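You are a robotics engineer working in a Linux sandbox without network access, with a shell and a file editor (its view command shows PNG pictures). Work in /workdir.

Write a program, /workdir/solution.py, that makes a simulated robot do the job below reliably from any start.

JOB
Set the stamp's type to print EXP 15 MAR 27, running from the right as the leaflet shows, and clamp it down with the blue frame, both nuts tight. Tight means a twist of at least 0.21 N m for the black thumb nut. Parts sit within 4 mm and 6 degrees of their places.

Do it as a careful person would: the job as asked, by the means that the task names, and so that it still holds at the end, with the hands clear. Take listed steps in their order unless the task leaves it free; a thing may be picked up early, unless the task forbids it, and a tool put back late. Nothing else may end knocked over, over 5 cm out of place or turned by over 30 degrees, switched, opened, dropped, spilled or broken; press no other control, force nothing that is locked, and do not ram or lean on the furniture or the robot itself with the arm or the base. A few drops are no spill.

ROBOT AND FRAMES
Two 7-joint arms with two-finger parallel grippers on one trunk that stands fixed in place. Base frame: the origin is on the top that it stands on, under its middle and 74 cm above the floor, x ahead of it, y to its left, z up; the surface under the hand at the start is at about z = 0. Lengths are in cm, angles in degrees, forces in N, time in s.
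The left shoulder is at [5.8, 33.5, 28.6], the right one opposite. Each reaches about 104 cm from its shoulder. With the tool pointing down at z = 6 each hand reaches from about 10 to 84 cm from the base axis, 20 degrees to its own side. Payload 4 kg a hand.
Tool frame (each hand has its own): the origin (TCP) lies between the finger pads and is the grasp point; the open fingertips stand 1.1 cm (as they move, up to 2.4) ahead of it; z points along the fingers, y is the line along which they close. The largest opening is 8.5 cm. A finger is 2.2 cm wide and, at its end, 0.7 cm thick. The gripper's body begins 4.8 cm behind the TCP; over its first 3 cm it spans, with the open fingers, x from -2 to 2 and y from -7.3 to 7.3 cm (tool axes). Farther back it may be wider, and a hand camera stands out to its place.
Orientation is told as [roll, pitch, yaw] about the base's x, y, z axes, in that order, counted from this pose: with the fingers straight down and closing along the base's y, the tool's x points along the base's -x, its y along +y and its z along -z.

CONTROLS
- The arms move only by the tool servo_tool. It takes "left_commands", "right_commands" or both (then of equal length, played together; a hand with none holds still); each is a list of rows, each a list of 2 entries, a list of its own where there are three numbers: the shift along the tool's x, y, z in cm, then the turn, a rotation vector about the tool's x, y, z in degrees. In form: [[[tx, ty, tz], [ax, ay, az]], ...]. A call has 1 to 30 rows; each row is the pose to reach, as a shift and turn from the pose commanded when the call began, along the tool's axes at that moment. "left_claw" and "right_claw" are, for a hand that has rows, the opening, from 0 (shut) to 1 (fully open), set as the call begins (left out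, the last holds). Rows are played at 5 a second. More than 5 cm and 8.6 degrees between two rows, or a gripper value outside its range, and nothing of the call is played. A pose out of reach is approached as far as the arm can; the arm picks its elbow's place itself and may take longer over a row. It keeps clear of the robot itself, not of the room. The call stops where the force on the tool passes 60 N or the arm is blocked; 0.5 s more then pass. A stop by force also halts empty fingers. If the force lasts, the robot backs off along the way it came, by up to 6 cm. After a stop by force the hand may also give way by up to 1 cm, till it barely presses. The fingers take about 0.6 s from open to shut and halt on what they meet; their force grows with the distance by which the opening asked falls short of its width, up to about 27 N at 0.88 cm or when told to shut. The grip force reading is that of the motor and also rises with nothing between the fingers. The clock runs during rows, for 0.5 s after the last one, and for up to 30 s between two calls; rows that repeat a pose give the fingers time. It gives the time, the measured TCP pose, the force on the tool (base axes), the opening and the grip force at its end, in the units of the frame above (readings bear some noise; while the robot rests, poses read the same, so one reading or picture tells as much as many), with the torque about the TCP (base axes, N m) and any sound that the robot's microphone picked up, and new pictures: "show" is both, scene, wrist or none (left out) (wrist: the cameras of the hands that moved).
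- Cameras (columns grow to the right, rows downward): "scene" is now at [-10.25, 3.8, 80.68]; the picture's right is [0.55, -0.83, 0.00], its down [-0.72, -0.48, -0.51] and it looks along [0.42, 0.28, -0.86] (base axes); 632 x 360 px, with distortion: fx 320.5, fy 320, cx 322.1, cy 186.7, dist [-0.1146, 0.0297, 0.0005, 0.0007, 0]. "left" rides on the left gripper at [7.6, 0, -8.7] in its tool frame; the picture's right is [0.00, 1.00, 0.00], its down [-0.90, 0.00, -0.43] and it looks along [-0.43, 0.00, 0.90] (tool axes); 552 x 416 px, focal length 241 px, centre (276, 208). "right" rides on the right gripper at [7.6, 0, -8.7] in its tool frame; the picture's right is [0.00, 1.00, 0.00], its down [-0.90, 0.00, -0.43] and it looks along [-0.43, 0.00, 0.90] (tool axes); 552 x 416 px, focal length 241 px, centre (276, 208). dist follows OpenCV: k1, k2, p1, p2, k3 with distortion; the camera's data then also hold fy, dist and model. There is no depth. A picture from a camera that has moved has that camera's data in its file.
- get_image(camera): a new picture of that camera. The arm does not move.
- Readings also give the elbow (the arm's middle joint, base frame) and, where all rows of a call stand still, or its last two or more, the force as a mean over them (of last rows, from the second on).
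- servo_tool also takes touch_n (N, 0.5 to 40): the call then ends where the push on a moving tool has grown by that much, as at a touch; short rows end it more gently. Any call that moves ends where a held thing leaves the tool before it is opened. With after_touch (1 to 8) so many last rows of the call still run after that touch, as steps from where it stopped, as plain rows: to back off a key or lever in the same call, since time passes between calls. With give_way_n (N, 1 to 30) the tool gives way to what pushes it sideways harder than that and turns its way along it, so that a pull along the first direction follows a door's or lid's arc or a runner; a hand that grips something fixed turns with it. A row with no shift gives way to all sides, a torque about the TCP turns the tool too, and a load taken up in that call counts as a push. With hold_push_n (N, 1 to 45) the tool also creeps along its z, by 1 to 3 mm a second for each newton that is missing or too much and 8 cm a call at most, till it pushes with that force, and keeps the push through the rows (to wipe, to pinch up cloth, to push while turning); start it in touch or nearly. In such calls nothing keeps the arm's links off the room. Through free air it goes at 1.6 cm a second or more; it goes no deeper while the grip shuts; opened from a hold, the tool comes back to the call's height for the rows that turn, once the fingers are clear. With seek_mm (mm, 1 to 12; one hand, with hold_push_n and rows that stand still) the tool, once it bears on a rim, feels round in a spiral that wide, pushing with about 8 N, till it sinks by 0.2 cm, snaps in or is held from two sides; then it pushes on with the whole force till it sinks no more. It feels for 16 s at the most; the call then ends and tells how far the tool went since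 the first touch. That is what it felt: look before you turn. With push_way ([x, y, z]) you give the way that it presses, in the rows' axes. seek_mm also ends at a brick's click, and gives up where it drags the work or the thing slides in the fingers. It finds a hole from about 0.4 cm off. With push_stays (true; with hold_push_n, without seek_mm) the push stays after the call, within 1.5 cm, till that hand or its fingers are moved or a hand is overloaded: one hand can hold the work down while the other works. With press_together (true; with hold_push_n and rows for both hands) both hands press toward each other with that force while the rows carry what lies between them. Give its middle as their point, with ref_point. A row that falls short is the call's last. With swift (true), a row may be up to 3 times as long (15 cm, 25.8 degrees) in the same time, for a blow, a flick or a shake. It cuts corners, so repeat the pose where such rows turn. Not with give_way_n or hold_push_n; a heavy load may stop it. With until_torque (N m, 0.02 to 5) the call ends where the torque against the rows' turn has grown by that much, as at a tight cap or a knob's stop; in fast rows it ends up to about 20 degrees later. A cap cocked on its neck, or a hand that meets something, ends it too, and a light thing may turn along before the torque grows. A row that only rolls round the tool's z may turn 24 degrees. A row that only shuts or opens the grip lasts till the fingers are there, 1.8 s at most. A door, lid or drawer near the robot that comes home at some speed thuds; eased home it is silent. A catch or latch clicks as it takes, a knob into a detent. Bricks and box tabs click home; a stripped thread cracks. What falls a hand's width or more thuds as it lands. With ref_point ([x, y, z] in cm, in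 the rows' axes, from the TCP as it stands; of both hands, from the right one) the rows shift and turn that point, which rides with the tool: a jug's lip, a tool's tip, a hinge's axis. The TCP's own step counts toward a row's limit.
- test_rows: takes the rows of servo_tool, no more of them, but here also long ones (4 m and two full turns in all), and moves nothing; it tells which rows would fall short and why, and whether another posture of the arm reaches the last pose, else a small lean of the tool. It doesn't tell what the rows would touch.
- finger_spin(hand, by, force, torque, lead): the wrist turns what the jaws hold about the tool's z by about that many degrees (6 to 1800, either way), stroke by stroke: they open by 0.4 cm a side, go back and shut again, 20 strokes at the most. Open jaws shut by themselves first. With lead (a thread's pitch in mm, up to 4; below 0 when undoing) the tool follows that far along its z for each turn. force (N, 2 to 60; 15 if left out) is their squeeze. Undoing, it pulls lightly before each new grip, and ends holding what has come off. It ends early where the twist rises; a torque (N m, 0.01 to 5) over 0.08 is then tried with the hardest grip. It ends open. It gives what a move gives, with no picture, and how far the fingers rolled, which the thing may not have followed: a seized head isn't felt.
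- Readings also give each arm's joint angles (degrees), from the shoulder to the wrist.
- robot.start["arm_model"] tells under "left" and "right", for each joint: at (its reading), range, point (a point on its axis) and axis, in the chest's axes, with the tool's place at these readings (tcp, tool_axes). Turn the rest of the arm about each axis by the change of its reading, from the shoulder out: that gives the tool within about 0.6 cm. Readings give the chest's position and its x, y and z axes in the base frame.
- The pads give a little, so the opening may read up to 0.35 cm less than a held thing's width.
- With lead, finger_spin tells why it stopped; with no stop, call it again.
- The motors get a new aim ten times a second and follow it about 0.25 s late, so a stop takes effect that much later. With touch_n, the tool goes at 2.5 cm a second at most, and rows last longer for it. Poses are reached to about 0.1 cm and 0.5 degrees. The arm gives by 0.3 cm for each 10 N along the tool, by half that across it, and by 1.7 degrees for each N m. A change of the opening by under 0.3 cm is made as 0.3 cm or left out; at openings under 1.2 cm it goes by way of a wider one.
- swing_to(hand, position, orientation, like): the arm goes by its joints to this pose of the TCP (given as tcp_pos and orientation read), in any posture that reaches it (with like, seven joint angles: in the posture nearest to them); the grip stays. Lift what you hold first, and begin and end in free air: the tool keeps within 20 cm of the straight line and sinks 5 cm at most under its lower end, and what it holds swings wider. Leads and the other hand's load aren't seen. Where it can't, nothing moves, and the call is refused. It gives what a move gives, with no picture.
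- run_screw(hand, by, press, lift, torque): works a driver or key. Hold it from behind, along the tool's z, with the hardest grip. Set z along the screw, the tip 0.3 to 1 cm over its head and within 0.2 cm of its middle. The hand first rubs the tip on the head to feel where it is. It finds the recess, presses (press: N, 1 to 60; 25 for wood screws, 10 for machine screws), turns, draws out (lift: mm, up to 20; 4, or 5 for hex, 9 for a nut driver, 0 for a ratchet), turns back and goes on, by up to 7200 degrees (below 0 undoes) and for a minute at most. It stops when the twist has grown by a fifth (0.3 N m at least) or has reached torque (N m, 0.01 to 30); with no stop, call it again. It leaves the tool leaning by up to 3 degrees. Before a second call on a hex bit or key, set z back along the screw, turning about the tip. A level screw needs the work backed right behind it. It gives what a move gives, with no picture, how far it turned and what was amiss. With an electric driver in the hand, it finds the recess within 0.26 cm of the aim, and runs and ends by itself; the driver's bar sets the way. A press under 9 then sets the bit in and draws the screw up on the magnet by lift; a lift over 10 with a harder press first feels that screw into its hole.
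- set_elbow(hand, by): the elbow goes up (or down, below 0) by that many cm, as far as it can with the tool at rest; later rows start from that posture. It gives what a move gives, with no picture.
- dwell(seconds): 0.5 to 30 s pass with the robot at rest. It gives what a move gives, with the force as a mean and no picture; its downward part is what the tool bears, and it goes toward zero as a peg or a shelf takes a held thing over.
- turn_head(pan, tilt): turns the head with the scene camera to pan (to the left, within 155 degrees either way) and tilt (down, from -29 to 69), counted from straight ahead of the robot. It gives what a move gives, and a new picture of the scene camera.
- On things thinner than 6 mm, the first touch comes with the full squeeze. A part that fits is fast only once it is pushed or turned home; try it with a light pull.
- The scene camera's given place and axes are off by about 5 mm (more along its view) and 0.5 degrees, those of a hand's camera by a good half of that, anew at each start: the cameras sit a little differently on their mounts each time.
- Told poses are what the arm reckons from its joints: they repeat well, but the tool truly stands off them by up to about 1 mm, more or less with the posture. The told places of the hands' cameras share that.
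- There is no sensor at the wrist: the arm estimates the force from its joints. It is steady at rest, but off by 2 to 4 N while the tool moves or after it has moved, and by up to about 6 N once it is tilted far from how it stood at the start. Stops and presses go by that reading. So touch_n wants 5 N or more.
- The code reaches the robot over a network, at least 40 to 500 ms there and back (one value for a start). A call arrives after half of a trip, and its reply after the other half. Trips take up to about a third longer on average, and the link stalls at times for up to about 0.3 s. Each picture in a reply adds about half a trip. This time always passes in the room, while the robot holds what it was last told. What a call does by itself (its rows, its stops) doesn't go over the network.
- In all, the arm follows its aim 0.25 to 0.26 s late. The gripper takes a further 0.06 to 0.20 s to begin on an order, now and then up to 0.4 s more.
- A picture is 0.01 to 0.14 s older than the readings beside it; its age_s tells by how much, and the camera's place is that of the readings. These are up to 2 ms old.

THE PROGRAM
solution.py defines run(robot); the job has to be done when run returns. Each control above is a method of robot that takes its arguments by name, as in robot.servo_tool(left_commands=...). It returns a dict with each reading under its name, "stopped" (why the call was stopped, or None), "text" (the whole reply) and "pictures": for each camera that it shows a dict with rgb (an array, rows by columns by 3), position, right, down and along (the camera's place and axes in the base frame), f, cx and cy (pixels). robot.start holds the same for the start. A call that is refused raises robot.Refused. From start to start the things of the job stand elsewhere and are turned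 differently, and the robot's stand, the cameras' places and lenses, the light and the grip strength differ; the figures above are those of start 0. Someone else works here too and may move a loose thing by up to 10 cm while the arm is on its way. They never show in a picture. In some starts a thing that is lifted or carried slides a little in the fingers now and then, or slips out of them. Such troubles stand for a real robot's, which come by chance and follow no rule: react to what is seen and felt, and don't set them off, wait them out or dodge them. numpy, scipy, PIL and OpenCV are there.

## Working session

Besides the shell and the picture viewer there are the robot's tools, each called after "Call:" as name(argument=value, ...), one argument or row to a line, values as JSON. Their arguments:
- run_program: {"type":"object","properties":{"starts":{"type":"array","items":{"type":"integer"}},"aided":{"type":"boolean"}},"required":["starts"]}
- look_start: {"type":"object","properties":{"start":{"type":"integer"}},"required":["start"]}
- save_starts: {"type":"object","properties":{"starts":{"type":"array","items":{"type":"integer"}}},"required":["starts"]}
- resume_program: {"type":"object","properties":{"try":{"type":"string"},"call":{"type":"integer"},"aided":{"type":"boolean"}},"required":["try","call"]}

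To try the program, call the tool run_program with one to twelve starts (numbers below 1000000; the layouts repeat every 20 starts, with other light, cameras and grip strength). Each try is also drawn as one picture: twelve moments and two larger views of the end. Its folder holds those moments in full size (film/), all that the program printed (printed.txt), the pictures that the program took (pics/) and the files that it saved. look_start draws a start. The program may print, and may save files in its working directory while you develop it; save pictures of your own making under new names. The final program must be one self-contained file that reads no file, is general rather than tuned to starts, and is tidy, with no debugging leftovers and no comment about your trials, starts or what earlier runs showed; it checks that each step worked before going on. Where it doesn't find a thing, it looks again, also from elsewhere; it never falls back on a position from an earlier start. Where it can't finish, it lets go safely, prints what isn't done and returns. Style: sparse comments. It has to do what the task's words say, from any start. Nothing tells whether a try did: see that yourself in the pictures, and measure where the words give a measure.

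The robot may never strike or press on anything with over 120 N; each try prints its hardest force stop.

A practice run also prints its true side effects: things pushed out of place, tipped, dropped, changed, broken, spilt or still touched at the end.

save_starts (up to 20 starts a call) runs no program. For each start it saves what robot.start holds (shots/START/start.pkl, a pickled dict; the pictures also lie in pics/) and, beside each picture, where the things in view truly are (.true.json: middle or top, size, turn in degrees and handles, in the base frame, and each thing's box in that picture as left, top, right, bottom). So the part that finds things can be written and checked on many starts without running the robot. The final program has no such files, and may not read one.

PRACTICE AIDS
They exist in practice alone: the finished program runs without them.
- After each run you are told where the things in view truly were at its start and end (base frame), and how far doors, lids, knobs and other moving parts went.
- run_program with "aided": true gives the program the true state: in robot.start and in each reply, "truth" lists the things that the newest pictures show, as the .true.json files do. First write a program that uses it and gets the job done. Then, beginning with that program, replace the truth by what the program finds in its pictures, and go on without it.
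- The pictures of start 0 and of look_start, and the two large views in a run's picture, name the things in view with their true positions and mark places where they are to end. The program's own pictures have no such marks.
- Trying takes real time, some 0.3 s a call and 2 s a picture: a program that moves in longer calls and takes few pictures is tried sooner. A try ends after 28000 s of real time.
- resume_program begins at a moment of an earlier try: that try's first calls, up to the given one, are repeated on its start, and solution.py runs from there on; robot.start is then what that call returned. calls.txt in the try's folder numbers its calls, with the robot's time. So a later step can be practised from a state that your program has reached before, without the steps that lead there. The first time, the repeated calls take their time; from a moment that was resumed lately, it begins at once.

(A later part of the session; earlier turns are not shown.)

```bash
cd /workdir/dev; cat d_bench.py
```

```text
# ---------------------------------------------------------------- knowing the table

def obstacle(solid):
    return Part(Shape([solid]), np.eye(4))


class Bench:
    """What is known of the things on the table, and the looks that keep it up to date."""

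    def __init__(self, robot):
        self.robot = robot
        self.hands = [Hand(robot, 'left'), Hand(robot, 'right')]
        self.hand = None
        self.body = [obstacle(disc(7, 0, 80))] + [obstacle(disc(6, 0, 34) + hand.shoulder * [1, 1, 0]) for hand in self.hands]
        self.limits, self.trays, self.homes = [], {}, {}
        self.holder, self.fitted, self.loose = None, [], []
        self.clue = None

    def things(self, but=None):
        known = [*self.trays.values(), self.holder, *self.fitted, *self.loose]
        return [thing for thing in known if thing is not None and thing is not but]

    def obstacles(self, but=None):
        return self.things(but) + self.body + self.limits

    def in_bounds(self, point):
        return 4 < point[0] < 60 and all(limit.distance(point[None] * [1, 1, 0])[0] > 0 for limit in self.limits + self.body)

    def hand_view(self, hand, reply):
        picture = reply['pictures'][hand.name]
        if hand.mount is None or (hand.mount_support < 0.78 and hand.opening > 8.4):
            mount, support = calibrated_mount(picture, inv(hand.pose) @ told_camera(picture))
            if support >= hand.mount_support:
                hand.mount, hand.mount_support = mount, support
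        return View(picture, hand.pose @ hand.mount, hand.pose, hand.opening)

    def look(self):
        return self.hand_view(self.hand, self.hand.look())

    def overview(self, pan=0, down=66):
        for hand in self.hands:
            hand.park()
        picture = self.robot.turn_head(pan=pan, tilt=down)['pictures']['scene']
        return View(picture, told_camera(picture))

    def travel(self, hand, goal, opening):
        """Takes the empty hand over everything to the goal."""
        for other in self.hands:
            if other is not hand:
                other.park()
        self.hand = hand
        way = [over(hand.aim, TRAVEL), goal]
        if hand.parked or not hand.can_follow(way):
            if not hand.parked:
                hand.move(raised(hand.aim, max(0.1, 20 - hand.aim[2, 3])))
            way = [goal]
            if not (hand.swing(raised(goal, max(0, 20 - goal[2, 3]))) and hand.can_follow(way)):
                return False
        return hand.move(*way, opening=opening)

    def view_of(self, point, distance=21.0, headings=range(0, 360, 30)):
        """A picture from a hand camera nearly above the point; None where neither hand gets there."""
        options = []
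        for hand, heading, pitch, roll in product(self.hands, headings, (0, 10, -10, 20, -20, 32), (0, 12, -12, 24, -24)):
            T = shift(*point) @ turn(z=heading) @ turn(y=pitch) @ turn(x=roll) @ DOWN @ shift(0.2 * distance - 7.6, 0, 8.7 - distance)
            cost = hand.strain(T) + (abs(pitch - 5) + abs(roll)) / 5 + 3 * (hand is not self.hand)
            if cost < np.inf and T[2, 3] > TRAVEL:
                options.append((cost, hand, T))
        tried = []
        for _, hand, T in sorted(options, key=lambda option: option[0]):
            if len(tried) < 5 and not like_any(hand, T, tried) and clearance(apply(T, hand_points(8.5)), self.obstacles()) > 0.9:
                if self.travel(hand, T, 8.5):
                    return self.look()
                tried.append((hand, T))
        return None

    def views_round(self, point, distance, headings):
        """Pictures of the point from up to three sides."""
        first = self.view_of(point, distance, headings)
        if first is None:
            return []
        views, hand, middle = [first], self.hand, self.hand.aim
        for side in (1, -1):
            for ahead, aside in ((4, 6), (0, 6), (-3, 5), (4, 3), (-4, 2)):
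                T = middle @ shift(ahead, side * aside)
                T = raised(T, max(0, TRAVEL - T[2, 3]))
                free = hand.strain(T) < np.inf and clearance(apply(T, hand_points(8.5)), self.obstacles()) > 0.9
                if free and hand.can_follow([T]) and hand.move(T):
                    views.append(self.look())
                    break
        return views

    def chart(self, view):
        """Takes the trays, and the leaflet as a thing to keep off, from an overview."""
        blobs = [blob for blob in view.blobs(('brown', 'blue', 'brass'), 1.0, 150)
                 if 10 < blob.centre[0] < 42 and abs(blob.centre[1]) < 60 and blob.width > 9 and blob.length < 34]
        if len(blobs) < 2:
            return False
        blobs = sorted(blobs, key=lambda blob: -blob.area)[:2]
        type_tray, clamp_tray = sorted(blobs, key=lambda blob: blob.length / blob.width)
        lane = np.stack(np.broadcast_arrays(np.arange(-10, 10.0), np.array([[2.5], [-2.5]]), 2.3), axis=2)
        left, right = view.sample(view.layers['blue'], apply(clamp_tray.pose, lane)).sum(axis=1)
        self.trays = {'brass': Part(TYPE_TRAY, type_tray.pose), 'blue': Part(CLAMP_TRAY, clamp_tray.pose @ turn(z=180 * (right > left)))}
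        low, high = sorted(blob.centre[1] for blob in blobs)
        front = max(blob.outline[:, 0].max() for blob in blobs)
        prints = [blob.outline for blob in view.blobs(('red', 'blue'), 1.0, 0.5)
                  if front < blob.centre[0] < 75 and low - 15 < blob.centre[1] < high + 10]
        (x, y0, _), (_, y1, _) = (np.vstack(prints).min(axis=0), np.vstack(prints).max(axis=0)) if prints else ((46, low, 0), (0, high, 0))
        self.limits = [obstacle(np.r_[box(x - 4.5, 80, y0 - 6, y1 + 6, -1, 0), box(x + 12, 80, y0 - 6, y1 + 6, 27, 28)]),
                       obstacle(box(61, 99, -99, 99, -1, 99)),
                       obstacle(box(-99, 99, high + 29, 99, -1, 99)), obstacle(box(-99, 99, -99, low - 29, -1, 99))]
        return True

    def survey(self):
        for hand in self.hands:
            self.hand_view(hand, self.robot.start)
        for pan, down in ((0, 66), (0, 58), (25, 62), (-25, 62)):
            view = self.overview(pan, down)
            if self.chart(view):
                return self.find_holder(view)
        raise Failed("the two trays aren't to be seen")

    def measure_tray(self, view, material):
        tray = self.trays[material]
        if view.overlooks(tray.centre, 4):
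            fits = [fit_edges([view], tray.at(tray.pose @ turn(z=yaw)), (2, 2, 0.01, 0.01, 0.01, 5), (22, 14, 8, 5, 3, 2))
                    for yaw in ((0, 90) if tray.shape is TYPE_TRAY else (0,))]
            tray, support = max(fits, key=lambda fit: fit[1])
            note('tray', material, tray.centre, bearing(tray.pose[:, 0]), support)
            if support > 0.3:
                self.trays[material] = tray

    def shift_holder(self, holder):
        for part in self.fitted:
            part.pose = holder.pose @ inv(self.holder.pose) @ part.pose
        self.holder = holder

    def measure_holder(self, view, held=()):
        """Takes the holder's exact pose from the view; tells whether it was near where it stood."""
        fits = [fit_edges([view], self.holder, (0.3, 0.3, 0.08, 0.01, 0.01, 1.5), reaches, [*self.fitted, *held])
                for reaches in ((2.5, 2, 1.5), (6, 4, 3, 2, 1.5))]
        holder, support = max(fits, key=lambda fit: fit[1])
        note('holder', holder.pose[:3, 3], bearing(holder.pose[:, 0]), support)
        if support > 0.45:
            self.shift_holder(holder.at(raised(holder.pose, 0)))
        return support > 0.45

    def find_holder(self, overview):
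        strips = [blob for blob in overview.blobs(('red',), 1.2, 0.8) if self.in_bounds(blob.centre) and blob.length < 15]
        strips.sort(key=lambda blob: -blob.length)
        first, second = (tray.centre for tray in self.trays.values())
        places = [blob.centre for blob in strips[:2]] + [first + (second - first) * share for share in (0.5, 0.7, 0.3)]
        for place in places * 2:
            view = self.view_of(place, 23.0)
            for strip in view.blobs(('red',), 1.2, 1.5) if view else ():
                if not self.in_bounds(strip.centre):
                    continue
                fits = []
                for yaw, along, across in product((0, 180), np.array([0, -1, 1]) * (12 - strip.length) / 2, (2.4, 2.9)):
                    holder = Part(HOLDER, strip.pose @ turn(z=yaw) @ shift(along, across))
                    inside = [part.at(holder.pose @ inv(self.holder.pose) @ part.pose) for part in self.fitted]
                    fits.append(fit_edges([view], holder, (1, 1, 0.08, 0.01, 0.01, 4), (8, 5, 3, 2, 1.5), inside))
                holder, support = max(fits, key=lambda fit: fit[1])
                note('found holder', holder.pose[:3, 3], bearing(holder.pose[:, 0]), sorted(round(fit[1], 2) for fit in fits))
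                if support > 0.55:
                    return self.shift_holder(holder)
        raise Failed("the type holder isn't to be found")

    def confirm(self, view, part, spread=LEVEL):
        """The part as the view shows it near its pose; None if it isn't there."""
        others = self.things(but=part)
        spread = np.multiply(spread, [1] * 5 + [0.001 if part.shape is NUT else 1])
        patches = [Patch(view, part.shape.material, part.centre, part.shape.radius + 1.2, others)]
        fits = [settle([view], patches, start, spread, others) for start in (part, fit_outline(patches, part, spread))]
        seen, merit = max(fits, key=lambda fit: fit[1])
        note('confirm', part.name, seen.name, seen.centre, seen.centre - part.centre, angle(seen.pose, part.pose), merit)
        return seen if merit > 0.7 and np.linalg.norm(seen.centre - part.centre) < 1.2 else None

    def admit(self, part):
        if part.shape in (FRAME, NUT):
            part.name = 'frame' if part.shape is FRAME else 'nut'
        if part.shape is FRAME and tilt(part.pose) > 90:
            part.pose = part.pose @ shift(z=0.5) @ turn(x=180)
        if part.shape is NUT and 1 < tilt(part.pose) < 179:
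            part.pose = part.pose @ turn(z=bearing(part.pose[2, :2]))
        self.loose = [known for known in self.loose if known.name != part.name or part.name in (None, 'nut')] + [part]
        if part.name and tilt(part.pose) < 5:
            self.homes.setdefault(part.name, part.pose)

    def take_stock(self, view, material):
        """Checks the known parts of this material that the view shows, and adds the others."""
        shapes = SHAPES[material]
        for part in [part for part in self.loose if part.shape in shapes and view.overlooks(part.centre, 2)]:
            seen = self.confirm(view, part)
            self.loose.remove(part)
            if seen and seen.name == part.name:
                self.loose.append(seen)
        tried, doubtful = [], []
        least, most = (15, 150) if material == 'blue' else (1.2, 40)
        for _ in range(16):
            known = [thing for thing in self.things() if thing.shape in shapes]
            blobs = [blob for blob in view.blobs((material,), 1.8, least, known)
                     if blob.area < most and blob.width > 0.8 and self.in_bounds(blob.centre) and view.overlooks(blob.centre, 1.2)
                     and all(np.linalg.norm(blob.centre - point) > 0.6 for point in tried)]
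            if not blobs:
                break
            blob = min(blobs, key=lambda blob: np.linalg.norm(blob.centre - view.eye))
            tried.append(blob.centre)
            part, merit = recognise([view], shapes, blob.centre, self.things())
            note('blob', blob.centre, blob.area, part and (part.name, part.centre, bearing(part.pose[:, 0]), tilt(part.pose)), merit)
            if merit > 0.96 and tilt(part.pose) < 1 and (part.name or material != 'brass'):
                self.admit(part)
            elif merit > 0.5:
                doubtful.append((merit, blob))
        return [blob for _, blob in sorted(doubtful, key=lambda item: -item[0])]

    def inspect(self, blob, material):
        """Takes a part's pose, however it lies, from several close views."""
        if any(thing.shape.material == material and thing.distance(blob.centre[None])[0] < 0.1 for thing in self.things()):
            return
        across = bearing(blob.pose[:, 1]) + np.array([0, 25, -25, 180, 155, 205])
        views = self.views_round(blob.centre, *((23.0, across) if material == 'blue' else (18.0, range(0, 360, 30))))
        part, merit = recognise(views, SHAPES[material], blob.centre, self.things())
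        note('inspect', len(views), part and (part.name, part.centre, bearing(part.pose[:, 0]), tilt(part.pose)), merit)
        if merit > 0.62:
            self.admit(part)

    def places_to_look(self, material):
        """Points to look at for a missing part, the likeliest first, with the headings to look with."""
        anyhow = range(0, 360, 30)
        if self.clue is not None:
            clue, self.clue = self.clue, None
            yield np.r_[clue[:2], 2], anyhow
        tray = self.trays['brass' if material == 'brass' else 'blue']
        across = bearing(tray.pose[:, 1]) + np.array([0, 180, 20, -20, 160, 200])
        for offset in (0, 5, -5):
            yield apply(tray.pose, [offset, 0, 2]), anyhow if material == 'brass' else across
        known = [thing for thing in self.things() if thing.shape.material == material]
        blobs = [blob for blob in self.overview().blobs((material,), 1.5, 1.0, known) if self.in_bounds(blob.centre)]
        for blob in sorted(blobs, key=lambda blob: abs(np.log(blob.area / (60 if material == 'blue' else 6))))[:5]:
            yield blob.centre, anyhow
        low, high = sorted(tray.centre[1] for tray in self.trays.values())
        for x, y in product((28, 17, 37), np.arange(low - 8, high + 16, 16)):
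            yield np.array([x, y, 2.0]), anyhow

    def search(self, place, headings, material):
        view = self.view_of(place, 22.0, headings)
        if view is None:
            return []
        for tray in self.trays:
            self.measure_tray(view, tray)
        if material == 'black' and not any(thing.shape is FRAME for thing in self.fitted):
            self.take_stock(view, 'blue')
        return self.take_stock(view, material)

    def known(self, material, name):
        """The loose part of that name, or else one that might be it."""
        parts = [part for part in self.loose if part.shape.material == material and part.name in (name, None)]
        return min(parts, key=lambda part: (part.name is None, tilt(part.pose) > 5, part.centre[0]), default=None)

    def find(self, material, name):
        places = self.places_to_look(material)
        while self.clue is not None or not self.known(material, name):
            place = next(places, None)
            if place is None:
                raise Failed("it isn't to be found")
            for blob in self.search(*place, material)[:3]:
                if material == 'brass' or not self.known(material, name):
                    self.inspect(blob, material)
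        return self.known(material, name)


def like_any(hand, T, tried):
    return any(hand is other and angle(T, pose) < 10 and gap(T, pose) < 4 for other, pose in tried)
```

```bash
cd /workdir/dev; cat e_job.py; cat lib.py
```

```text
# ---------------------------------------------------------------- the job

LINE = [('EXP', WORD), ('blank', BLANK), ('1', DIGIT), ('5', DIGIT), ('MAR', WORD), ('2', DIGIT), ('7', DIGIT)]
TWIST = 0.35  # N m; the reading is rough, so this stays well over the 0.21 that makes a nut tight


def scatter(*radii):
    """Offsets to try, from the aim outward."""
    return [(0, 0)] + [(r * np.cos(a), r * np.sin(a)) for k, r in enumerate(radii, 1)
                       for a in np.linspace(0, 2 * np.pi, 4 * k, endpoint=False)]


class Job(Bench):
    def __init__(self, robot):
        super().__init__(robot)
        self.held = self.grip = None  # the held part keeps the pose that it was taken from

    def reach_for(self, part, ways):
        """Hovers over the part with the first plan that the arm can follow."""
        tried = []
        for plan in ways:
            hand, take, put = plan.hand, part.pose @ plan.grip.pose, plan.goal @ plan.grip.pose
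            if like_any(hand, take, tried):
                continue
            note('plan', part.name, hand.name, 'lean', tilt(take @ DOWN), tilt(put @ DOWN), 'width', plan.grip.width, plan.opening, 'cost', plan.grip.cost)
            route = [take, lifted(part, plan.grip), lifted(part.at(plan.goal), plan.grip), put]
            if self.travel(hand, over(take, max(TRAVEL, take[2, 3] + 3)), plan.opening) and hand.can_follow(route):
                return plan
            tried.append((hand, take))
            if len(tried) > 6:
                break
        return None

    def take(self, part, plan):
        hand, seen = plan.hand, self.confirm(self.look(), part)
        self.loose.remove(part)
        self.clue = part.centre
        if seen is None:
            raise Mishap
        if seen.name != part.name or gap(seen.pose, part.pose) > 0.6 or angle(seen.pose, part.pose) > 12:
            self.admit(seen)
            self.clue = None
            raise Mishap
        take = seen.pose @ plan.grip.pose
        near, last = over(take, take[2, 3] + 2.6), over(take, take[2, 3] + 0.5)
        if not (hand.move(near, speed=8) and hand.trim(near)) or hand.feel(last, force=8, speed=2.5):
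            raise Mishap
        hand.trim(last)
        if hand.feel(take, force=8, speed=1.5) and gap(hand.pose, take) > 0.3:
            raise Mishap
        at = hand.pose
        hand.grip(0)
        note('gripped', hand.opening, plan.grip.width, (inv(take) @ at)[:3, 3])
        if not -0.55 < hand.opening - plan.grip.width < 0.65:
            hand.grip(plan.opening)
            raise Mishap
        along, _, deep = (inv(take) @ at)[:3, 3]
        self.held, self.grip = seen, plan.grip._replace(pose=plan.grip.pose @ shift(along, 0, deep), width=hand.opening)
        self.carry(lifted(seen, self.grip), speed=8)

    def check_hold(self):
        if self.hand.opening < self.grip.width - 0.5 or 'left the tool' in (self.hand.stopped or ''):
            note('SLIP', self.held.name, self.in_hand().centre)
            self.clue, self.held = self.in_hand().centre, None
            raise Mishap

    def in_hand(self):
        return self.held.at(self.hand.pose @ inv(self.grip.pose))

    def carry(self, *poses, speed=15.0):
        arrived = self.hand.move(*poses, speed=speed)
        self.check_hold()
        if not arrived:
            raise Mishap

    def lower(self, goal, start, force=8.0):
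        """Lowers the held part from that height over the goal till it bears; tells how high it then still is."""
        hand, end = self.hand, goal @ self.grip.pose
        self.carry(raised(end, start), speed=8)
        hand.trim(raised(end, start))
        self.check_hold()
        if start < 2 or not hand.feel(raised(end, 1.6), force, speed=2.0):
            hand.feel(raised(end, 0.03), force, speed=1.0)
        self.check_hold()
        note('lowered', self.held.name, (inv(goal) @ self.in_hand().pose)[:3, 3], hand.force)
        return hand.pose[2, 3] - end[2, 3]

    def let_go(self):
        """Opens the fingers and lifts them off; gives the part as it was left."""
        part, self.held = self.in_hand(), None
        self.hand.grip(self.grip.width + 1.6)
        self.hand.move(over(self.hand.aim, max(TRAVEL + 0.5, self.hand.aim[2, 3] + 3)), speed=8)
        self.clue = part.centre
        return part

    def set_down(self, goal):
        start = self.in_hand()
        self.carry(lifted(start, self.grip), lifted(start.at(goal), self.grip))
        self.lower(goal, 2.5)
        part = self.let_go()
        seen = self.confirm(self.look(), part.at(goal))
        if seen is None:
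            return False
        self.admit(seen)
        self.clue = None
        return True

    def withdraw(self):
        """Puts a held part back where it came from, and lifts the hand clear."""
        try:
            if self.held:
                self.set_down(self.held.pose)
        except Mishap:
            if self.held:
                self.hand.feel(raised(self.hand.aim, -self.in_hand().centre[2]), force=8, speed=2.0)
                self.let_go()
        if self.hand and not self.hand.parked and self.hand.aim[2, 3] < TRAVEL:
            self.hand.move(over(self.hand.aim, TRAVEL + 0.5), speed=8)

    def free_spots(self, part):
        """Roomy spots on the bare table, each with a cost."""
        low, high = sorted(tray.centre[1] for tray in self.trays.values())
        grid = np.array([(x, y, 0.5) for x in range(14, 40, 2) for y in np.arange(low, high, 2)])
        room = np.min([thing.distance(grid) for thing in self.obstacles(but=part)], axis=0)
        costs = 2 * np.maximum(0, 7 - room) + 0.05 * np.linalg.norm(grid - part.centre, axis=1) + 0.15 * np.abs(grid[:, 1])
        spots = []
        for k in np.argsort(costs):
            if room[k] > 3 and len(spots) < 10 and all(np.linalg.norm(grid[k] - spot) > 5 for spot, _ in spots):
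                spots.append((grid[k] * [1, 1, 0], costs[k]))
        return spots

    def restaging_plans(self, part):
        """Ways to bring the part to a free spot: upright if that can be done in one go, else on its side."""
        shape, things, spots = part.shape, self.obstacles(but=part), self.free_spots(part)
        halfway = [rest @ turn(z=yaw) for rest in shape.rests[1:] if tilt(rest) < 150 for yaw in (0, 180)]
        for margin in (0.1, -0.15):
            for attitude in shape.rests[:1] + (halfway if tilt(part.pose) > 45 else []):
                goals = [(shape.standing(turn(z=yaw) @ attitude, spot), cost) for spot, cost in spots for yaw in range(0, 360, 30)]
                goals = [goal for goal in goals if clearance(apply(raised(goal[0], 0.5), shape.edges.reshape(-1, 3)), things) > 0.45]
                yield from plans(self.hands, self.hand, part, turning_grips(part, attitude, things, margin), goals, things, margin)

    def deliver(self, shape, name, goals, finish):
        """Finds the part and takes it till `finish` succeeds with it, setting it up anew where it lies badly."""
        for _ in range(12):
            part = self.find(shape.material, name)
            try:
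                plan = None
                if part.name == name and tilt(part.pose) < (30 if shape is FRAME else 8):
                    ways = plans(self.hands, self.hand, part, top_grips(shape), [(goal, 0) for goal in goals()], self.obstacles(but=part))
                    plan = self.reach_for(part, ways)
                if plan:
                    self.take(part, plan)
                    if finish(plan.goal):
                        self.clue = None
                        return
                elif plan := self.reach_for(part, self.restaging_plans(part)):
                    self.take(part, plan)
                    self.set_down(plan.goal)
                else:
                    self.loose.remove(part)
                    self.clue = part.centre
            except Mishap:
                note('mishap')
            self.withdraw()
            if self.fitted and self.clue is not None:
                self.check_holder()
        raise Failed('it went wrong too often')

    def check_holder(self):
        """Looks at the holder from above, and finds it anew if it has been moved."""
        view = self.view_of(self.holder.centre, 21.0)
        if view is None or not self.measure_holder(view):
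            self.find_holder(self.overview())
            view = self.look()
        return view

    def bring_over(self, goal, aside=0.0):
        """Carries the held part over its goal and measures the holder there; gives the goal as it then is."""
        local = inv(self.holder.pose) @ goal
        self.carry(lifted(self.held.at(self.holder.pose @ shift(y=aside) @ local), self.grip))
        view = self.look()
        self.check_hold()
        if not self.measure_holder(view, [self.in_hand()]):
            self.withdraw()
            self.check_holder()
            raise Mishap
        return self.holder.pose @ local, view

    def off_by(self, goal, x, y):
        return shift(*(self.holder.pose[:3, :3] @ [x, y, 0])) @ goal

    def set_type(self, name, shape):
        width = shape.size[0]
        edge = SLOT_END - sum(part.shape.size[0] for part in self.fitted)
        place = shift(edge - width / 2, 0, SLOT_FLOOR)
        play = min(0.35, (edge - width + SLOT_END) / 2)

        def insert(goal):
            goal, _ = self.bring_over(goal)
            for k, (x, y) in enumerate([(0, 0), (0, 0.12), (0, -0.12), (-0.12, 0), (0.1, 0), (-0.1, 0.22), (-0.1, -0.22), (-0.25, 0)]):
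                if self.lower(self.off_by(goal, x, y), 3.3 if k == 0 or height > 1.8 else 1.9) < 0.7:
                    break
                height = self.in_hand().pose[2, 3] - SLOT_FLOOR
                self.carry(raised(self.hand.aim, 0.6), speed=8)
            else:
                return False
            self.hand.feel(self.off_by(raised(self.hand.aim, 0.05), play - x + 0.05, 0), force=6, speed=0.6)
            self.let_go()
            view = self.look()
            part = Part(shape, self.holder.pose @ place, name)
            self.measure_holder(view, [part])
            seen = self.confirm(view, part.at(self.holder.pose @ place))
            if seen is None or seen.name != name or gap(seen.pose, part.pose) > 0.45 or angle(seen.pose, part.pose) > 8:
                return False
            self.fitted.append(part.at(self.holder.pose @ place))
            return True

        if shape is BLANK and (blank := self.find('brass', name)).name == name:
            if sum(part.pose[:3, 0] @ blank.pose[:3, 0] for part in self.loose if part.shape in GLYPHS) < 0:
                blank.pose = blank.pose @ turn(z=180)
        self.deliver(shape, name, lambda: [self.holder.pose @ shift(x=-play) @ place], insert)

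    def lay_frame(self):
        def lay(goal):
            side = -np.sign(apply(inv(self.holder.pose), self.hand.pose[:3, 3])[1]) or 1
            goal, view = self.bring_over(goal, -6.0 * side)
            frame, support = fit_edges([view], self.in_hand(), (0.3, 0.1, 0.4, 2, 3, 0.5), (8, 5, 3, 2, 1.5))
            note('frame in hand', (inv(self.in_hand().pose) @ frame.pose)[:3, 3], rotvec(inv(self.in_hand().pose) @ frame.pose), support)
            if support > 0.5:
                self.grip = self.grip._replace(pose=inv(frame.pose) @ self.hand.pose)
            self.carry(lifted(self.held.at(goal), self.grip))
            for x, y in scatter(0.15):
                if self.lower(self.off_by(goal, x, y), 2.1) < 0.45:
                    break
                self.carry(raised(self.hand.aim, 0.6), speed=8)
            else:
                return False
            self.let_go()
            self.fitted.append(Part(FRAME, self.holder.pose @ shift(z=FRAME_SEAT), 'frame'))
            if not self.frame_seated(self.check_holder()):
                self.fitted.pop()
                return False
            return True

        self.deliver(FRAME, 'frame', lambda: [self.holder.pose @ shift(z=FRAME_SEAT + 0.6) @ turn(z=yaw) for yaw in (0, 180)], lay)

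    def frame_seated(self, view):
        frame = self.fitted[len(LINE)]
        seen, support = fit_edges([view], frame, (0.3, 0.3, 0.5, 2, 4, 1), (6, 4, 3, 2, 1.5), self.things(but=frame))
        ends = np.array([(-STUD, 0, 0), (STUD, 0, 0)])
        note('frame seat', apply(inv(frame.pose) @ seen.pose, ends) - ends, support)
        return support > 0.45 and np.abs(apply(inv(frame.pose) @ seen.pose, ends) - ends).max() < 0.4

    def nut_height(self, view, x):
        """How high the nut on this stud stands; None if there is none."""
        others = [thing for thing in self.things() if thing.shape is not NUT]
        nuts = [Part(NUT, self.holder.pose @ shift(x, 0, z)) for z in (NUT_SEAT, THREAD_START, STUD_TOP - 0.2)]
        patches = [Patch(view, 'black', nuts[1].centre, 3.0, others)]
        nut, merit = max((settle([view], patches, nut, (0.05, 0.05, 0.4, 0.01, 0.01, 0.01), others) for nut in nuts), key=lambda fit: fit[1])
        note('nut height', (inv(self.holder.pose) @ nut.pose)[:3, 3], merit)
        return (inv(self.holder.pose) @ nut.pose)[2, 3] if merit > 0.65 else None

    def start_nut(self, x):
        def put_on(goal):
            goal, _ = self.bring_over(goal)
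            for offset in scatter(0.13, 0.26):
                if self.lower(self.off_by(goal, *offset), 1.6, force=7.0) < 0.6:
                    break
                self.carry(raised(self.hand.aim, 0.5), speed=8)
            else:
                return False
            nut = self.let_go()
            view = self.look()
            self.measure_holder(view, [nut])
            height = self.nut_height(view, x)
            if height is None or height > THREAD_START + 0.5:
                return False
            self.fitted.append(Part(NUT, self.holder.pose @ shift(x, 0, THREAD_START), 'nut'))
            return True

        self.deliver(NUT, 'nut', lambda: [self.holder.pose @ shift(x, 0, THREAD_START) @ turn(z=yaw) for yaw in range(0, 360, 30)], put_on)

    def straddle_nut(self, x):
        """Hovers over the nut on this stud, with the tool along it, and tells how high the nut stands."""
        for _ in range(2):
            options = []
            for hand, yaw in product(self.hands, range(0, 360, 30)):
                T = self.holder.pose @ shift(x, 0, TRAVEL + 0.5) @ turn(z=yaw) @ DOWN
                if clearance(apply(raised(T, -3.3), hand_points(4.2)), self.body + self.limits) > 0.5:
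                    options.append((effort(hand, raised(T, -3.3)) + 3 * (hand is not self.hand), hand, T))
            for cost, hand, T in sorted(options, key=lambda option: option[0])[:8]:
                if cost < np.inf and self.travel(hand, T, 4.2) and hand.can_follow([raised(T, -3.4)]):
                    view = self.look()
                    if self.measure_holder(view):
                        return self.nut_height(view, x)
                    break
            self.check_holder()
        raise Failed('no hand gets over the nut')

    def spin(self, degrees, torque):
        """Turns the nut between the fingers on; tells whether the twist rose to that torque."""
        hand = self.hand
        hand.read(self.robot.finger_spin(hand=hand.name, by=degrees, force=15, torque=torque, lead=1.0))
        hand.aim = hand.pose
        return 'twist' in (hand.stopped or '')

    def tighten(self, x):
        twisted = False
        for _ in range(6):
            height = self.straddle_nut(x)
            if height is None:
                raise Failed("the nut isn't on its stud")
            if twisted and height < NUT_SEAT + 0.3:
                return
            hand, twisted = self.hand, False
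            for _ in range(4):
                at = shift(*apply(self.holder.pose, [x, 0, max(height, NUT_SEAT + 0.15) + 0.4 + tip_length(2.75)]))
                at = at @ turn(z=bearing(hand.pose[:3, 0])) @ DOWN
                if hand.feel(at, force=10, speed=2.5) and gap(hand.pose, at) > 0.5:
                    break
                hand.trim(at)
                if self.spin(1800, 0.2):
                    twisted = any([self.spin(60, TWIST) for _ in range(2)])
                    break
                if hand.stopped:
                    break
                height = max(NUT_SEAT, height - 0.22)
            hand.move(raised(hand.aim, TRAVEL + 0.5 - hand.aim[2, 3]), speed=8)
        raise Failed("the nut doesn't come down tight")

    def restore_spares(self):
        """Stands spare type that was knocked about back in its place."""
        for name, home in list(self.homes.items()):
            shape = next((shape for shape in GLYPHS if name in GLYPHS[shape]), None)
            if shape is None or (name, shape) in LINE:
                continue
            part = self.known('brass', name)
            if part is None or part.name != name or gap(part.pose, home) > 3.5 or angle(part.pose, home) > 22:
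                self.deliver(shape, name, lambda: [home], self.set_down)

    def check_stamp(self):
        view = self.check_holder()
        if not self.frame_seated(view):
            raise Failed("the frame doesn't lie flat")
        for part in self.fitted[:len(LINE)]:
            seen, sure = read([view], part)
            note('read', part.name, seen.name, sure)

    def steps(self):
        yield 'finding the things', self.survey
        for name, shape in LINE:
            yield 'setting the type ' + name, partial(self.set_type, name, shape)
        yield 'laying the frame on', self.lay_frame
        for side, x in (('right', STUD), ('left', -STUD)):
            yield f'putting the {side} nut on', partial(self.start_nut, x)
            yield f'tightening the {side} nut', partial(self.tighten, x)
        yield 'checking the stamp', self.check_stamp
        yield 'tidying the spare type', self.restore_spares


def run(robot):
    job = Job(robot)
    steps = list(job.steps())
    try:
        while steps:
            note('STEP', steps[0][0])
            steps[0][1]()
            steps.pop(0)
        print('Done: the type is set for EXP 15 MAR 27 and clamped, both nuts tight.')
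    except (Failed, robot.Refused) as reason:
        print(f'Stopped at {steps[0][0]}: {reason}. Not done: ' + ', '.join(label for label, _ in steps) + '.')
        job.withdraw()
    for hand in job.hands:
        hand.park()
import numpy as np, itertools, os
def note(*a): print(*a)
for f in ('a_core','b_see','b2_read','c_plan','d_bench','e_job'):
    if os.path.exists('/workdir/dev/%s.py'%f): exec(open('/workdir/dev/%s.py'%f).read())
from dat import *
import dat
np.set_printoptions(precision=3,suppress=True,linewidth=170)
def V(p): return View(p,p['C'],p.get('pose'),p.get('opening'))
def TT(t): return shift(t['centre'][0],t['centre'][1],t['foot_top_z'][0])@turn(z=t['yaw'])
def overlay(v,items,sc=3,half=None,gam=.7):
    im=(255*(cv2.resize(v.rgb,None,fx=sc,fy=sc,interpolation=cv2.INTER_CUBIC).clip(0,255)/255)**gam).astype(np.uint8)
    for part in items:
        if not len(part.shape.edges): continue
        e=apply(part.pose,part.shape.edges); ok=~part.hides(e.mean(1),v.eye)
        for a,b in np.clip((v.project(e[ok])+.5)*sc-.5,-9999,9999): cv2.line(im,tuple(((a*.75+b*.25)*16).astype(int)),tuple(((a*.25+b*.75)*16).astype(int)),(0,255,0),1,cv2.LINE_AA,4)
    if half:
        c=(v.project(items[0].centre)*sc).astype(int); h=half*sc
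        im=np.pad(im,((h,h),(h,h),(0,0)))[max(c[1],0):max(c[1],0)+2*h,max(c[0],0):max(c[0],0)+2*h].copy()
    return im
def padcal(p,M):
    v=View(p,M); best=(0,None)
    for d in sorted(itertools.product((0,-.35,.35),repeat=3),key=lambda d:np.abs(d).sum()):
        G,q=fit_edges([v],Part(PADS,shift(*d)),(.3,)*6,(10,6,4,3,2,1.5),pivot=M[:3,3])
        if q>.6: G,q=fit_edges([v],Part(PADS,shift(*G.pose[:3,3])),(.3,)*6,(4,3,2,1.5,1.5),pivot=M[:3,3])
        if q>best[0]: best=(q,G.pose)
        if q>.78: break
    return inv(best[1])@M
def load(s):
    D=dat.load(s)
    for n in('left','right'):
        p=[p for p in D if p['cam']==n][0]; M=padcal(p,p['M'])
        for p in D:
            if p['cam']==n: p['C']=p['pose']@M
    return D
def shape_of(k):
    k=k.split()[0]
    return WORD if k in('expiry','march','april') else BLANK if k=='blank' else NUT if k.startswith('nut') else DIGIT
```

Call:
run_program(
  starts=[1],
  aided=true,
)

```text
start 1: the program ran to its end; ended at 371 s after 270 calls; force stops 0; side effects: none; picture: runs/016_start1/film.png
truly, at the start (base frame, cm): type holder middle [25.0, -4.2, 2.4], turned -90.0 degrees; expiry type middle [35.2, 23.0, 2.0], turned -90.0 degrees; blank type middle [23.6, 23.1, 1.8], turned -90.0 degrees; one type middle [29.4, 20.6, 2.0], turned -90.0 degrees; five type middle [23.6, 28.6, 2.0], turned -90.0 degrees; march type middle [35.2, 16.6, 2.0], turned -90.0 degrees; two type middle [29.4, 15.8, 2.0], turned -90.0 degrees; seven type middle [29.4, 30.2, 2.0], turned -90.0 degrees; clamp frame middle [27.4, -26.7, 2.1], turned 1.0 degrees; black thumb nut middle [23.0, -33.5, 1.3], turned -179.0 degrees; black thumb nut middle [32.0, -33.3, 1.3], turned -179.0 degrees; date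 stamp leaflet middle [57.9, -9.1, 13.3], turned -91.0 degrees; clamp tray middle [27.4, -29.2, 0.9], turned -89.0 degrees; april type middle [35.2, 29.4, 2.0], turned -90.0 degrees; four type middle [29.4, 25.4, 2.0], turned -90.0 degrees; type tray middle [29.4, 23.0, 0.6], turned -90.0 degrees
truly, at the end (base frame, cm): type holder middle [25.0, -4.2, 2.4], turned -90.0 degrees; expiry type middle [25.0, -9.2, 2.8], turned -90.0 degrees; blank type middle [25.0, -6.9, 2.6], turned -90.0 degrees; one type middle [25.0, -5.6, 2.8], turned -90.0 degrees; five type middle [25.0, -4.3, 2.8], turned -90.0 degrees; march type middle [25.0, -2.0, 2.8], turned -90.0 degrees; two type middle [25.0, 0.3, 2.8], turned -90.0 degrees; seven type middle [25.0, 1.6, 2.8], turned -90.0 degrees; clamp frame middle [25.1, -4.3, 2.9], turned -90.0 degrees; black thumb nut middle [23.0, -33.5, 1.3], turned -179.0 degrees; black thumb nut middle [32.0, -33.3, 1.3], turned -179.0 degrees
Stopped at laying the frame on: it isn't to be found. Not done: laying the frame on, putting the right nut on, tightening the right nut, putting the left nut on, tightening the left nut, checking the stamp, tidying the spare type.
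```

```bash
cd /workdir/runs/016_start1; ls; cut -c1-230 log.txt | sed -n 1,75p
```

```text
calls.txt
film
film.png
log.txt
pics
printed.txt
solution.py
views.pkl
  T type holder [25.0, -4.2, 2.4] -90.0 0
  T expiry type [35.2, 23.0, 2.0] -90.0 0
  T blank type [23.6, 23.1, 1.8] -90.0 0
  T one type [29.4, 20.6, 2.0] -90.0 0
  T five type [23.6, 28.6, 2.0] -90.0 0
  T march type [35.2, 16.6, 2.0] -90.0 0
  T two type [29.4, 15.8, 2.0] -90.0 0
  T seven type [29.4, 30.2, 2.0] -90.0 0
  T clamp frame [27.4, -26.7, 2.1] 1.0 0
  T nut0 [23.0, -33.5, 1.3] -179.0 0
  T nut1 [32.0, -33.3, 1.3] -179.0 0
  T date stamp leaflet [57.9, -9.1, 13.3] -91.0 0
  T clamp tray [27.4, -29.2, 0.9] -89.0 0
  T april type [35.2, 29.4, 2.0] -90.0 0
  T four type [29.4, 25.4, 2.0] -90.0 0
  T type tray [29.4, 23.0, 0.6] -90.0 0
  * STEP finding the things
#1 1s servo l [43.97, 13.39, 36.01] [0.0, 0.0, -0.1] F[0.2, -0.7, 0.3] o8.53 J[6, 18, -30, 77, 9, 87, 144] E[19, 32, 69]    
#2 2s servo l [40.01, 13.39, 35.97] [0.0, -0.1, 0.0] F[1.1, 0.7, 2.5] o8.53 J[6, 13, -31, 84, 7, 85, 143] E[15, 33, 70]    
  T eight type [23.6, 17.6, 2.0] -90.0 0
#3 10s swing l [37.5, 27.44, 61.52] [-0.1, 30.0, 169.7] F[0.9, -1.0, 1.3] o8.53 J[8, -12, -1, 66, -1, 96, 1] E[-3, 35, 70]    
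#4 11s servo r [41.73, -19.28, 35.98] [-0.1, -0.1, 0.0] F[-0.5, 0.3, 0.0] o8.53 J[-17, 15, -49, 85, 11, 85, 147] E[16, -37, 69]    
#5 12s servo r [39.97, -19.23, 35.99] [-0.1, -0.1, 0.0] F[-0.1, 0.6, 1.0] o8.53 J[-18, 12, -50, 88, 10, 84, 148] E[14, -36, 70]    
#6 20s swing r [37.48, -38.58, 61.55] [0.0, 29.9, 169.9] F[0.4, 0.4, -0.2] o8.53 J[-12, -12, -1, 66, -1, 96, 1] E[-3, -32, 70]    
#7 turn_head {'pan': 0, 'tilt': 66}
#8 25s swing r [21.78, -4.91, 20.03] [-0.1, -10.1, -120.0] F[-1.1, -0.1, 0.7] o8.53 J[58, 17, -3, 109, 1, 64, -1] E[13, -23, 69]    
#10 26s servo r [21.8, -4.79, 15.72] [-0.1, -10.1, -120.0] F[-2.5, 0.2, 2.0] o8.53 J[58, 21, -3, 113, 1, 56, -2] E[14, -20, 68] _claw=1.0   
#11 27s servo r [21.8, -4.77, 15.75] [-0.1, -10.0, -120.0] F[-2.7, 0.1, 1.9] o8.53 J[58, 21, -3, 113, 1, 56, -2] E[14, -21, 68]  LOOK3  
  * found holder [24.98 -4.27 0.03] -90.26 (0.17 0.17 0.17 0.17 0.17 0.17 0.85 0.85 0.85 0.85 0.85 0.85)
  * STEP setting the type EXP
#13 31s servo r [28.66, 21.98, 15.64] [0.0, -10.0, -120.0] F[-2.6, -0.7, 1.5] o8.53 J[66, 54, -2, 49, 0, 87, -7] E[20, -2, 53] _claw=1.0   
#14 31s servo r [28.66, 21.96, 15.65] [0.0, -10.0, -120.0] F[-2.8, -0.8, 1.4] o8.53 J[66, 54, -2, 49, 0, 87, -7] E[20, -2, 53]  LOOK4  
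  * tray brass [29.40 22.93 0.60] 90.00 0.79
  * blob [35.22 29.29 1.80] 7.94 (APR [35.20 29.34 1.90] -90.44 0.00) 1.18
  * blob [29.45 30.20 1.80] 3.74 (7 [29.37 30.18 1.90] -89.62 0.00) 1.30
  * blob [29.43 25.30 1.80] 4.48 (4 [29.35 25.35 1.90] -89.41 0.00) 1.33
  * blob [35.14 22.72 1.80] 9.81 (EXP [35.17 22.91 1.90] -90.72 0.00) 1.22
  * blob [23.64 28.46 1.80] 4.43 (5 [23.55 28.49 1.90] -87.19 0.00) 1.16
  * blob [29.39 20.39 1.80] 5.51 (1 [29.35 20.53 1.90] -92.90 0.00) 1.38
  * blob [23.68 22.93 1.80] 5.00 (blank [23.51 22.97 1.75] 91.26 0.00) 1.06
  * blob [35.09 16.29 1.80] 11.53 (MAR [35.13 16.47 1.90] -90.68 0.00) 1.12
  * blob [29.36 15.41 1.80] 7.39 (2 [29.34 15.70 1.90] -92.52 0.00) 1.10
  * blob [23.39 17.29 1.80] 6.35 (8 [23.49 17.44 1.90] -88.23 0.00) 1.14
  * plan EXP right lean 0.00 0.00 width 1.60 4.40 cost 0
#16 38s servo r [35.22, 22.97, 8.76] [0.1, -0.1, -90.9] F[-1.5, -0.3, 0.7] o4.48 J[59, 56, -8, 59, 7, 66, 23] E[24, -4, 52] _claw=0.52   
#18 38s servo r [35.21, 22.98, 8.79] [0.2, 0.0, -90.9] F[-1.3, -0.4, 0.7] o4.48 J[59, 56, -8, 59, 7, 66, 23] E[24, -4, 52]  LOOK5  
  * confirm EXP EXP [35.14 22.92 1.90] [-0.03 0.02 0.00] 0.19 1.18
#19 40s servo r [35.2, 22.98, 7.1] [0.2, 0.0, -90.4] F[-1.6, -0.8, -0.3] o4.48 J[59, 57, -8, 60, 7, 64, 23] E[24, -3, 52]    
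#20 41s servo r [35.2, 22.96, 4.96] [0.1, -0.1, -90.4] F[-2.5, -1.7, -0.4] o4.48 J[59, 58, -8, 61, 7, 61, 23] E[25, -3, 51] uch_n=8   
#21 42s servo r [35.21, 23.0, 4.49] [0.2, 0.0, -90.4] F[-2.1, -2.2, 0.6] o4.48 J[59, 58, -8, 61, 8, 61, 23] E[25, -2, 51] uch_n=8   
#22 44s servo r [35.2, 23.0, 4.48] [0.2, 0.0, -90.4] F[-2.4, -2.1, 0.7] o1.60 J[59, 58, -8, 61, 8, 61, 23] E[25, -2, 51] _claw=0.0   
  * gripped 1.60 1.60 [0.08 0.07 -0.03]
#23 46s servo r [35.19, 23.04, 9.94] [0.1, 0.0, -90.4] F[-0.9, 0.7, -2.5] o1.60 J[59, 55, -8, 58, 7, 67, 23] E[24, -4, 53]    
  T expiry type [35.2, 23.1, 7.4] -90.0 0
#24 49s servo r [25.01, -8.82, 9.83] [0.1, 0.0, -90.4] F[-0.7, -0.9, 0.6] o1.60 J[44, 21, -10, 129, 7, 30, 30] E[17, -23, 68]    
  T expiry type [25.0, -8.8, 7.4] -90.0 0
#25 50s servo r [25.0, -8.83, 9.85] [0.1, 0.0, -90.4] F[-0.5, -1.3, 0.8] o1.60 J[44, 21, -10, 129, 7, 31, 30] E[17, -23, 68]  LOOK6  
  * holder [24.98 -4.24 0.07] -90.17 0.77
#26 51s servo r [24.98, -8.82, 8.61] [0.1, -0.1, -90.4] F[-0.1, -1.0, 1.0] o1.60 J[44, 23, -10, 130, 8, 28, 29] E[18, -22, 67]    
  T expiry type [25.0, -8.8, 6.1] -90.0 0
#27 53s servo r [24.98, -8.83, 6.92] [0.1, 0.0, -90.4] F[-1.6, -1.0, 0.6] o1.60 J[45, 26, -8, 130, 9, 24, 28] E[19, -20, 66] uch_n=8.0   
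  T expiry type [25.0, -8.8, 4.5] -90.0 0
#28 55s servo r [25.03, -8.82, 5.32] [0.0, -0.1, -90.4] F[-1.5, -3.0, 0.2] o1.60 J[46, 28, -7, 131, 10, 21, 28] E[20, -19, 66] uch_n=8.0   
  T expiry type [25.0, -8.8, 2.9] -90.0 0
  * lowered EXP [-0.04 0.06 -0.04] [-1.50 -3.00 0.20]
#29 56s servo r [25.01, -9.22, 5.44] [0.1, 0.0, -90.4] F[-1.9, -1.7, 0.4] o1.60 J[45, 28, -8, 132, 10, 21, 28] E[20, -19, 66] uch_n=6   
  T expiry type [25.0, -9.1, 3.0] -90.0 0
#30 58s servo r [25.02, -9.22, 5.44] [0.1, 0.0, -90.4] F[-1.9, -1.6, 1.7] o3.23 J[45, 28, -8, 132, 10, 21, 28] E[20, -19, 66] _claw=0.38   
  T expiry type [25.0, -9.1, 2.8] -90.0 0
#31 59s servo r [25.0, -9.18, 9.2] [0.1, 0.0, -90.4] F[0.1, -0.6, 0.0] o3.23 J[43, 22, -10, 130, 8, 29, 30] E[18, -23, 68]    
#32 60s servo r [24.99, -9.19, 9.18] [0.1, 0.0, -90.4] F[0.1, -0.6, 0.1] o3.23 J[43, 22, -10, 130, 8, 29, 30] E[18, -23, 68]  LOOK7  
  * holder [24.98 -4.27 0.04] -90.17 0.74
  * confirm EXP EXP [25.01 -9.21 2.74] [0.05 0.12 0.00] 0.40 1.14
  * STEP setting the type blank
  * plan blank right lean 0.00 0.00 width 1.60 4.40 cost 0
```

```bash
cd /workdir/runs/016_start1; grep -v '^#' log.txt | sed -n '/STEP laying/,$p' | cut -c1-200 | head -50; tail -1 log.txt
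```

```text
  * STEP laying the frame on
  * tray blue [27.29 -29.06 0.90] 0.40 0.54
  * blob [27.21 -26.80 1.80] 96.68 (None [27.33 -26.73 2.05] 1.33 0.00) 1.14
  * plan frame left lean 0.00 0.00 width 4.00 6.80 cost 0.00
  * confirm frame frame [27.37 -26.70 2.05] [0.04 0.03 0.00] 0.49 1.17
  T clamp frame [27.4, -26.7, 2.1] 2.0 0
  * gripped 4.00 4.00 [-0.03 -0.02 -0.03]
  T clamp frame [27.3, -26.7, 7.1] 2.0 0
  T clamp frame [30.9, -4.3, 6.9] -90.0 0
  T clamp frame [30.9, -4.4, 7.0] -91.0 0
  * holder [25.01 -4.30 0.03] -89.76 0.85
  * frame in hand [-0.02 0.01 -0.07] [-0.61 -0.39 -0.35] 0.72
  T clamp frame [25.0, -4.4, 7.0] -90.0 0
  T clamp frame [24.9, -4.4, 5.6] -90.0 0
  T clamp frame [24.9, -4.4, 5.1] -90.0 0
  T clamp frame [24.9, -4.4, 5.0] -90.0 0
  * lowered frame [0.08 -0.09 1.50] [1.20 -1.10 2.00]
  T clamp frame [25.0, -4.3, 5.7] -90.0 0
  T clamp frame [25.1, -4.4, 5.6] -89.0 1
  T clamp frame [25.0, -4.5, 5.7] -90.0 1
  T clamp frame [25.0, -4.5, 5.1] -90.0 1
  T clamp frame [25.0, -4.5, 5.0] -90.0 1
  * lowered frame [0.03 -0.01 1.49] [0.10 1.90 1.00]
  T clamp frame [25.0, -4.5, 5.6] -90.0 1
  T clamp frame [25.1, -4.3, 5.6] -90.0 1
  T clamp frame [25.1, -4.3, 5.2] -90.0 1
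  T clamp frame [25.1, -4.3, 3.5] -90.0 0
  * lowered frame [-0.06 -0.08 -0.02] [0.20 0.70 1.40]
  T clamp frame [25.1, -4.3, 2.9] -90.0 0
  * holder [25.06 -4.35 0.09] -89.68 0.79
  * frame seat [-0.17 -0.07 -0.19 -0.24 0.30 1.47] 0.57
  * holder [25.06 -4.35 0.13] -89.66 0.75
  * blob [24.87 -3.84 1.80] 97.92 None 0.00
  * tray blue [27.31 -29.17 0.90] 1.74 0.64
  * tray blue [27.30 -29.20 0.90] 1.71 0.58
  * tray blue [27.28 -29.20 0.90] 1.39 0.61
  * blob [24.88 -3.85 1.80] 99.50 None 0.00
  * tray blue [27.22 -29.25 0.90] 1.85 0.69
  * tray blue [27.73 -29.18 0.90] 1.68 0.86
  * blob [24.76 -3.81 1.80] 100.08 None 0.00
  * tray brass [29.31 22.69 0.60] 90.14 0.55
  * blob [24.84 2.65 1.80] 27.24 None 0.00
  * tray brass [29.59 23.36 0.60] 90.41 0.82
  * blob [25.26 -2.38 1.80] 84.17 None 0.00
  * tray brass [29.19 22.76 0.60] 90.17 0.66
  * blob [25.32 5.19 1.80] 15.25 None 0.00
  * tray blue [27.31 -29.32 0.90] 1.77 0.87
  * tray blue [27.37 -29.23 0.90] 1.46 0.68
  * blob [24.36 -3.81 1.80] 55.04 None 0.00
  * tray brass [28.77 22.29 0.60] -179.89 0.63
cpu 13 real 276
```

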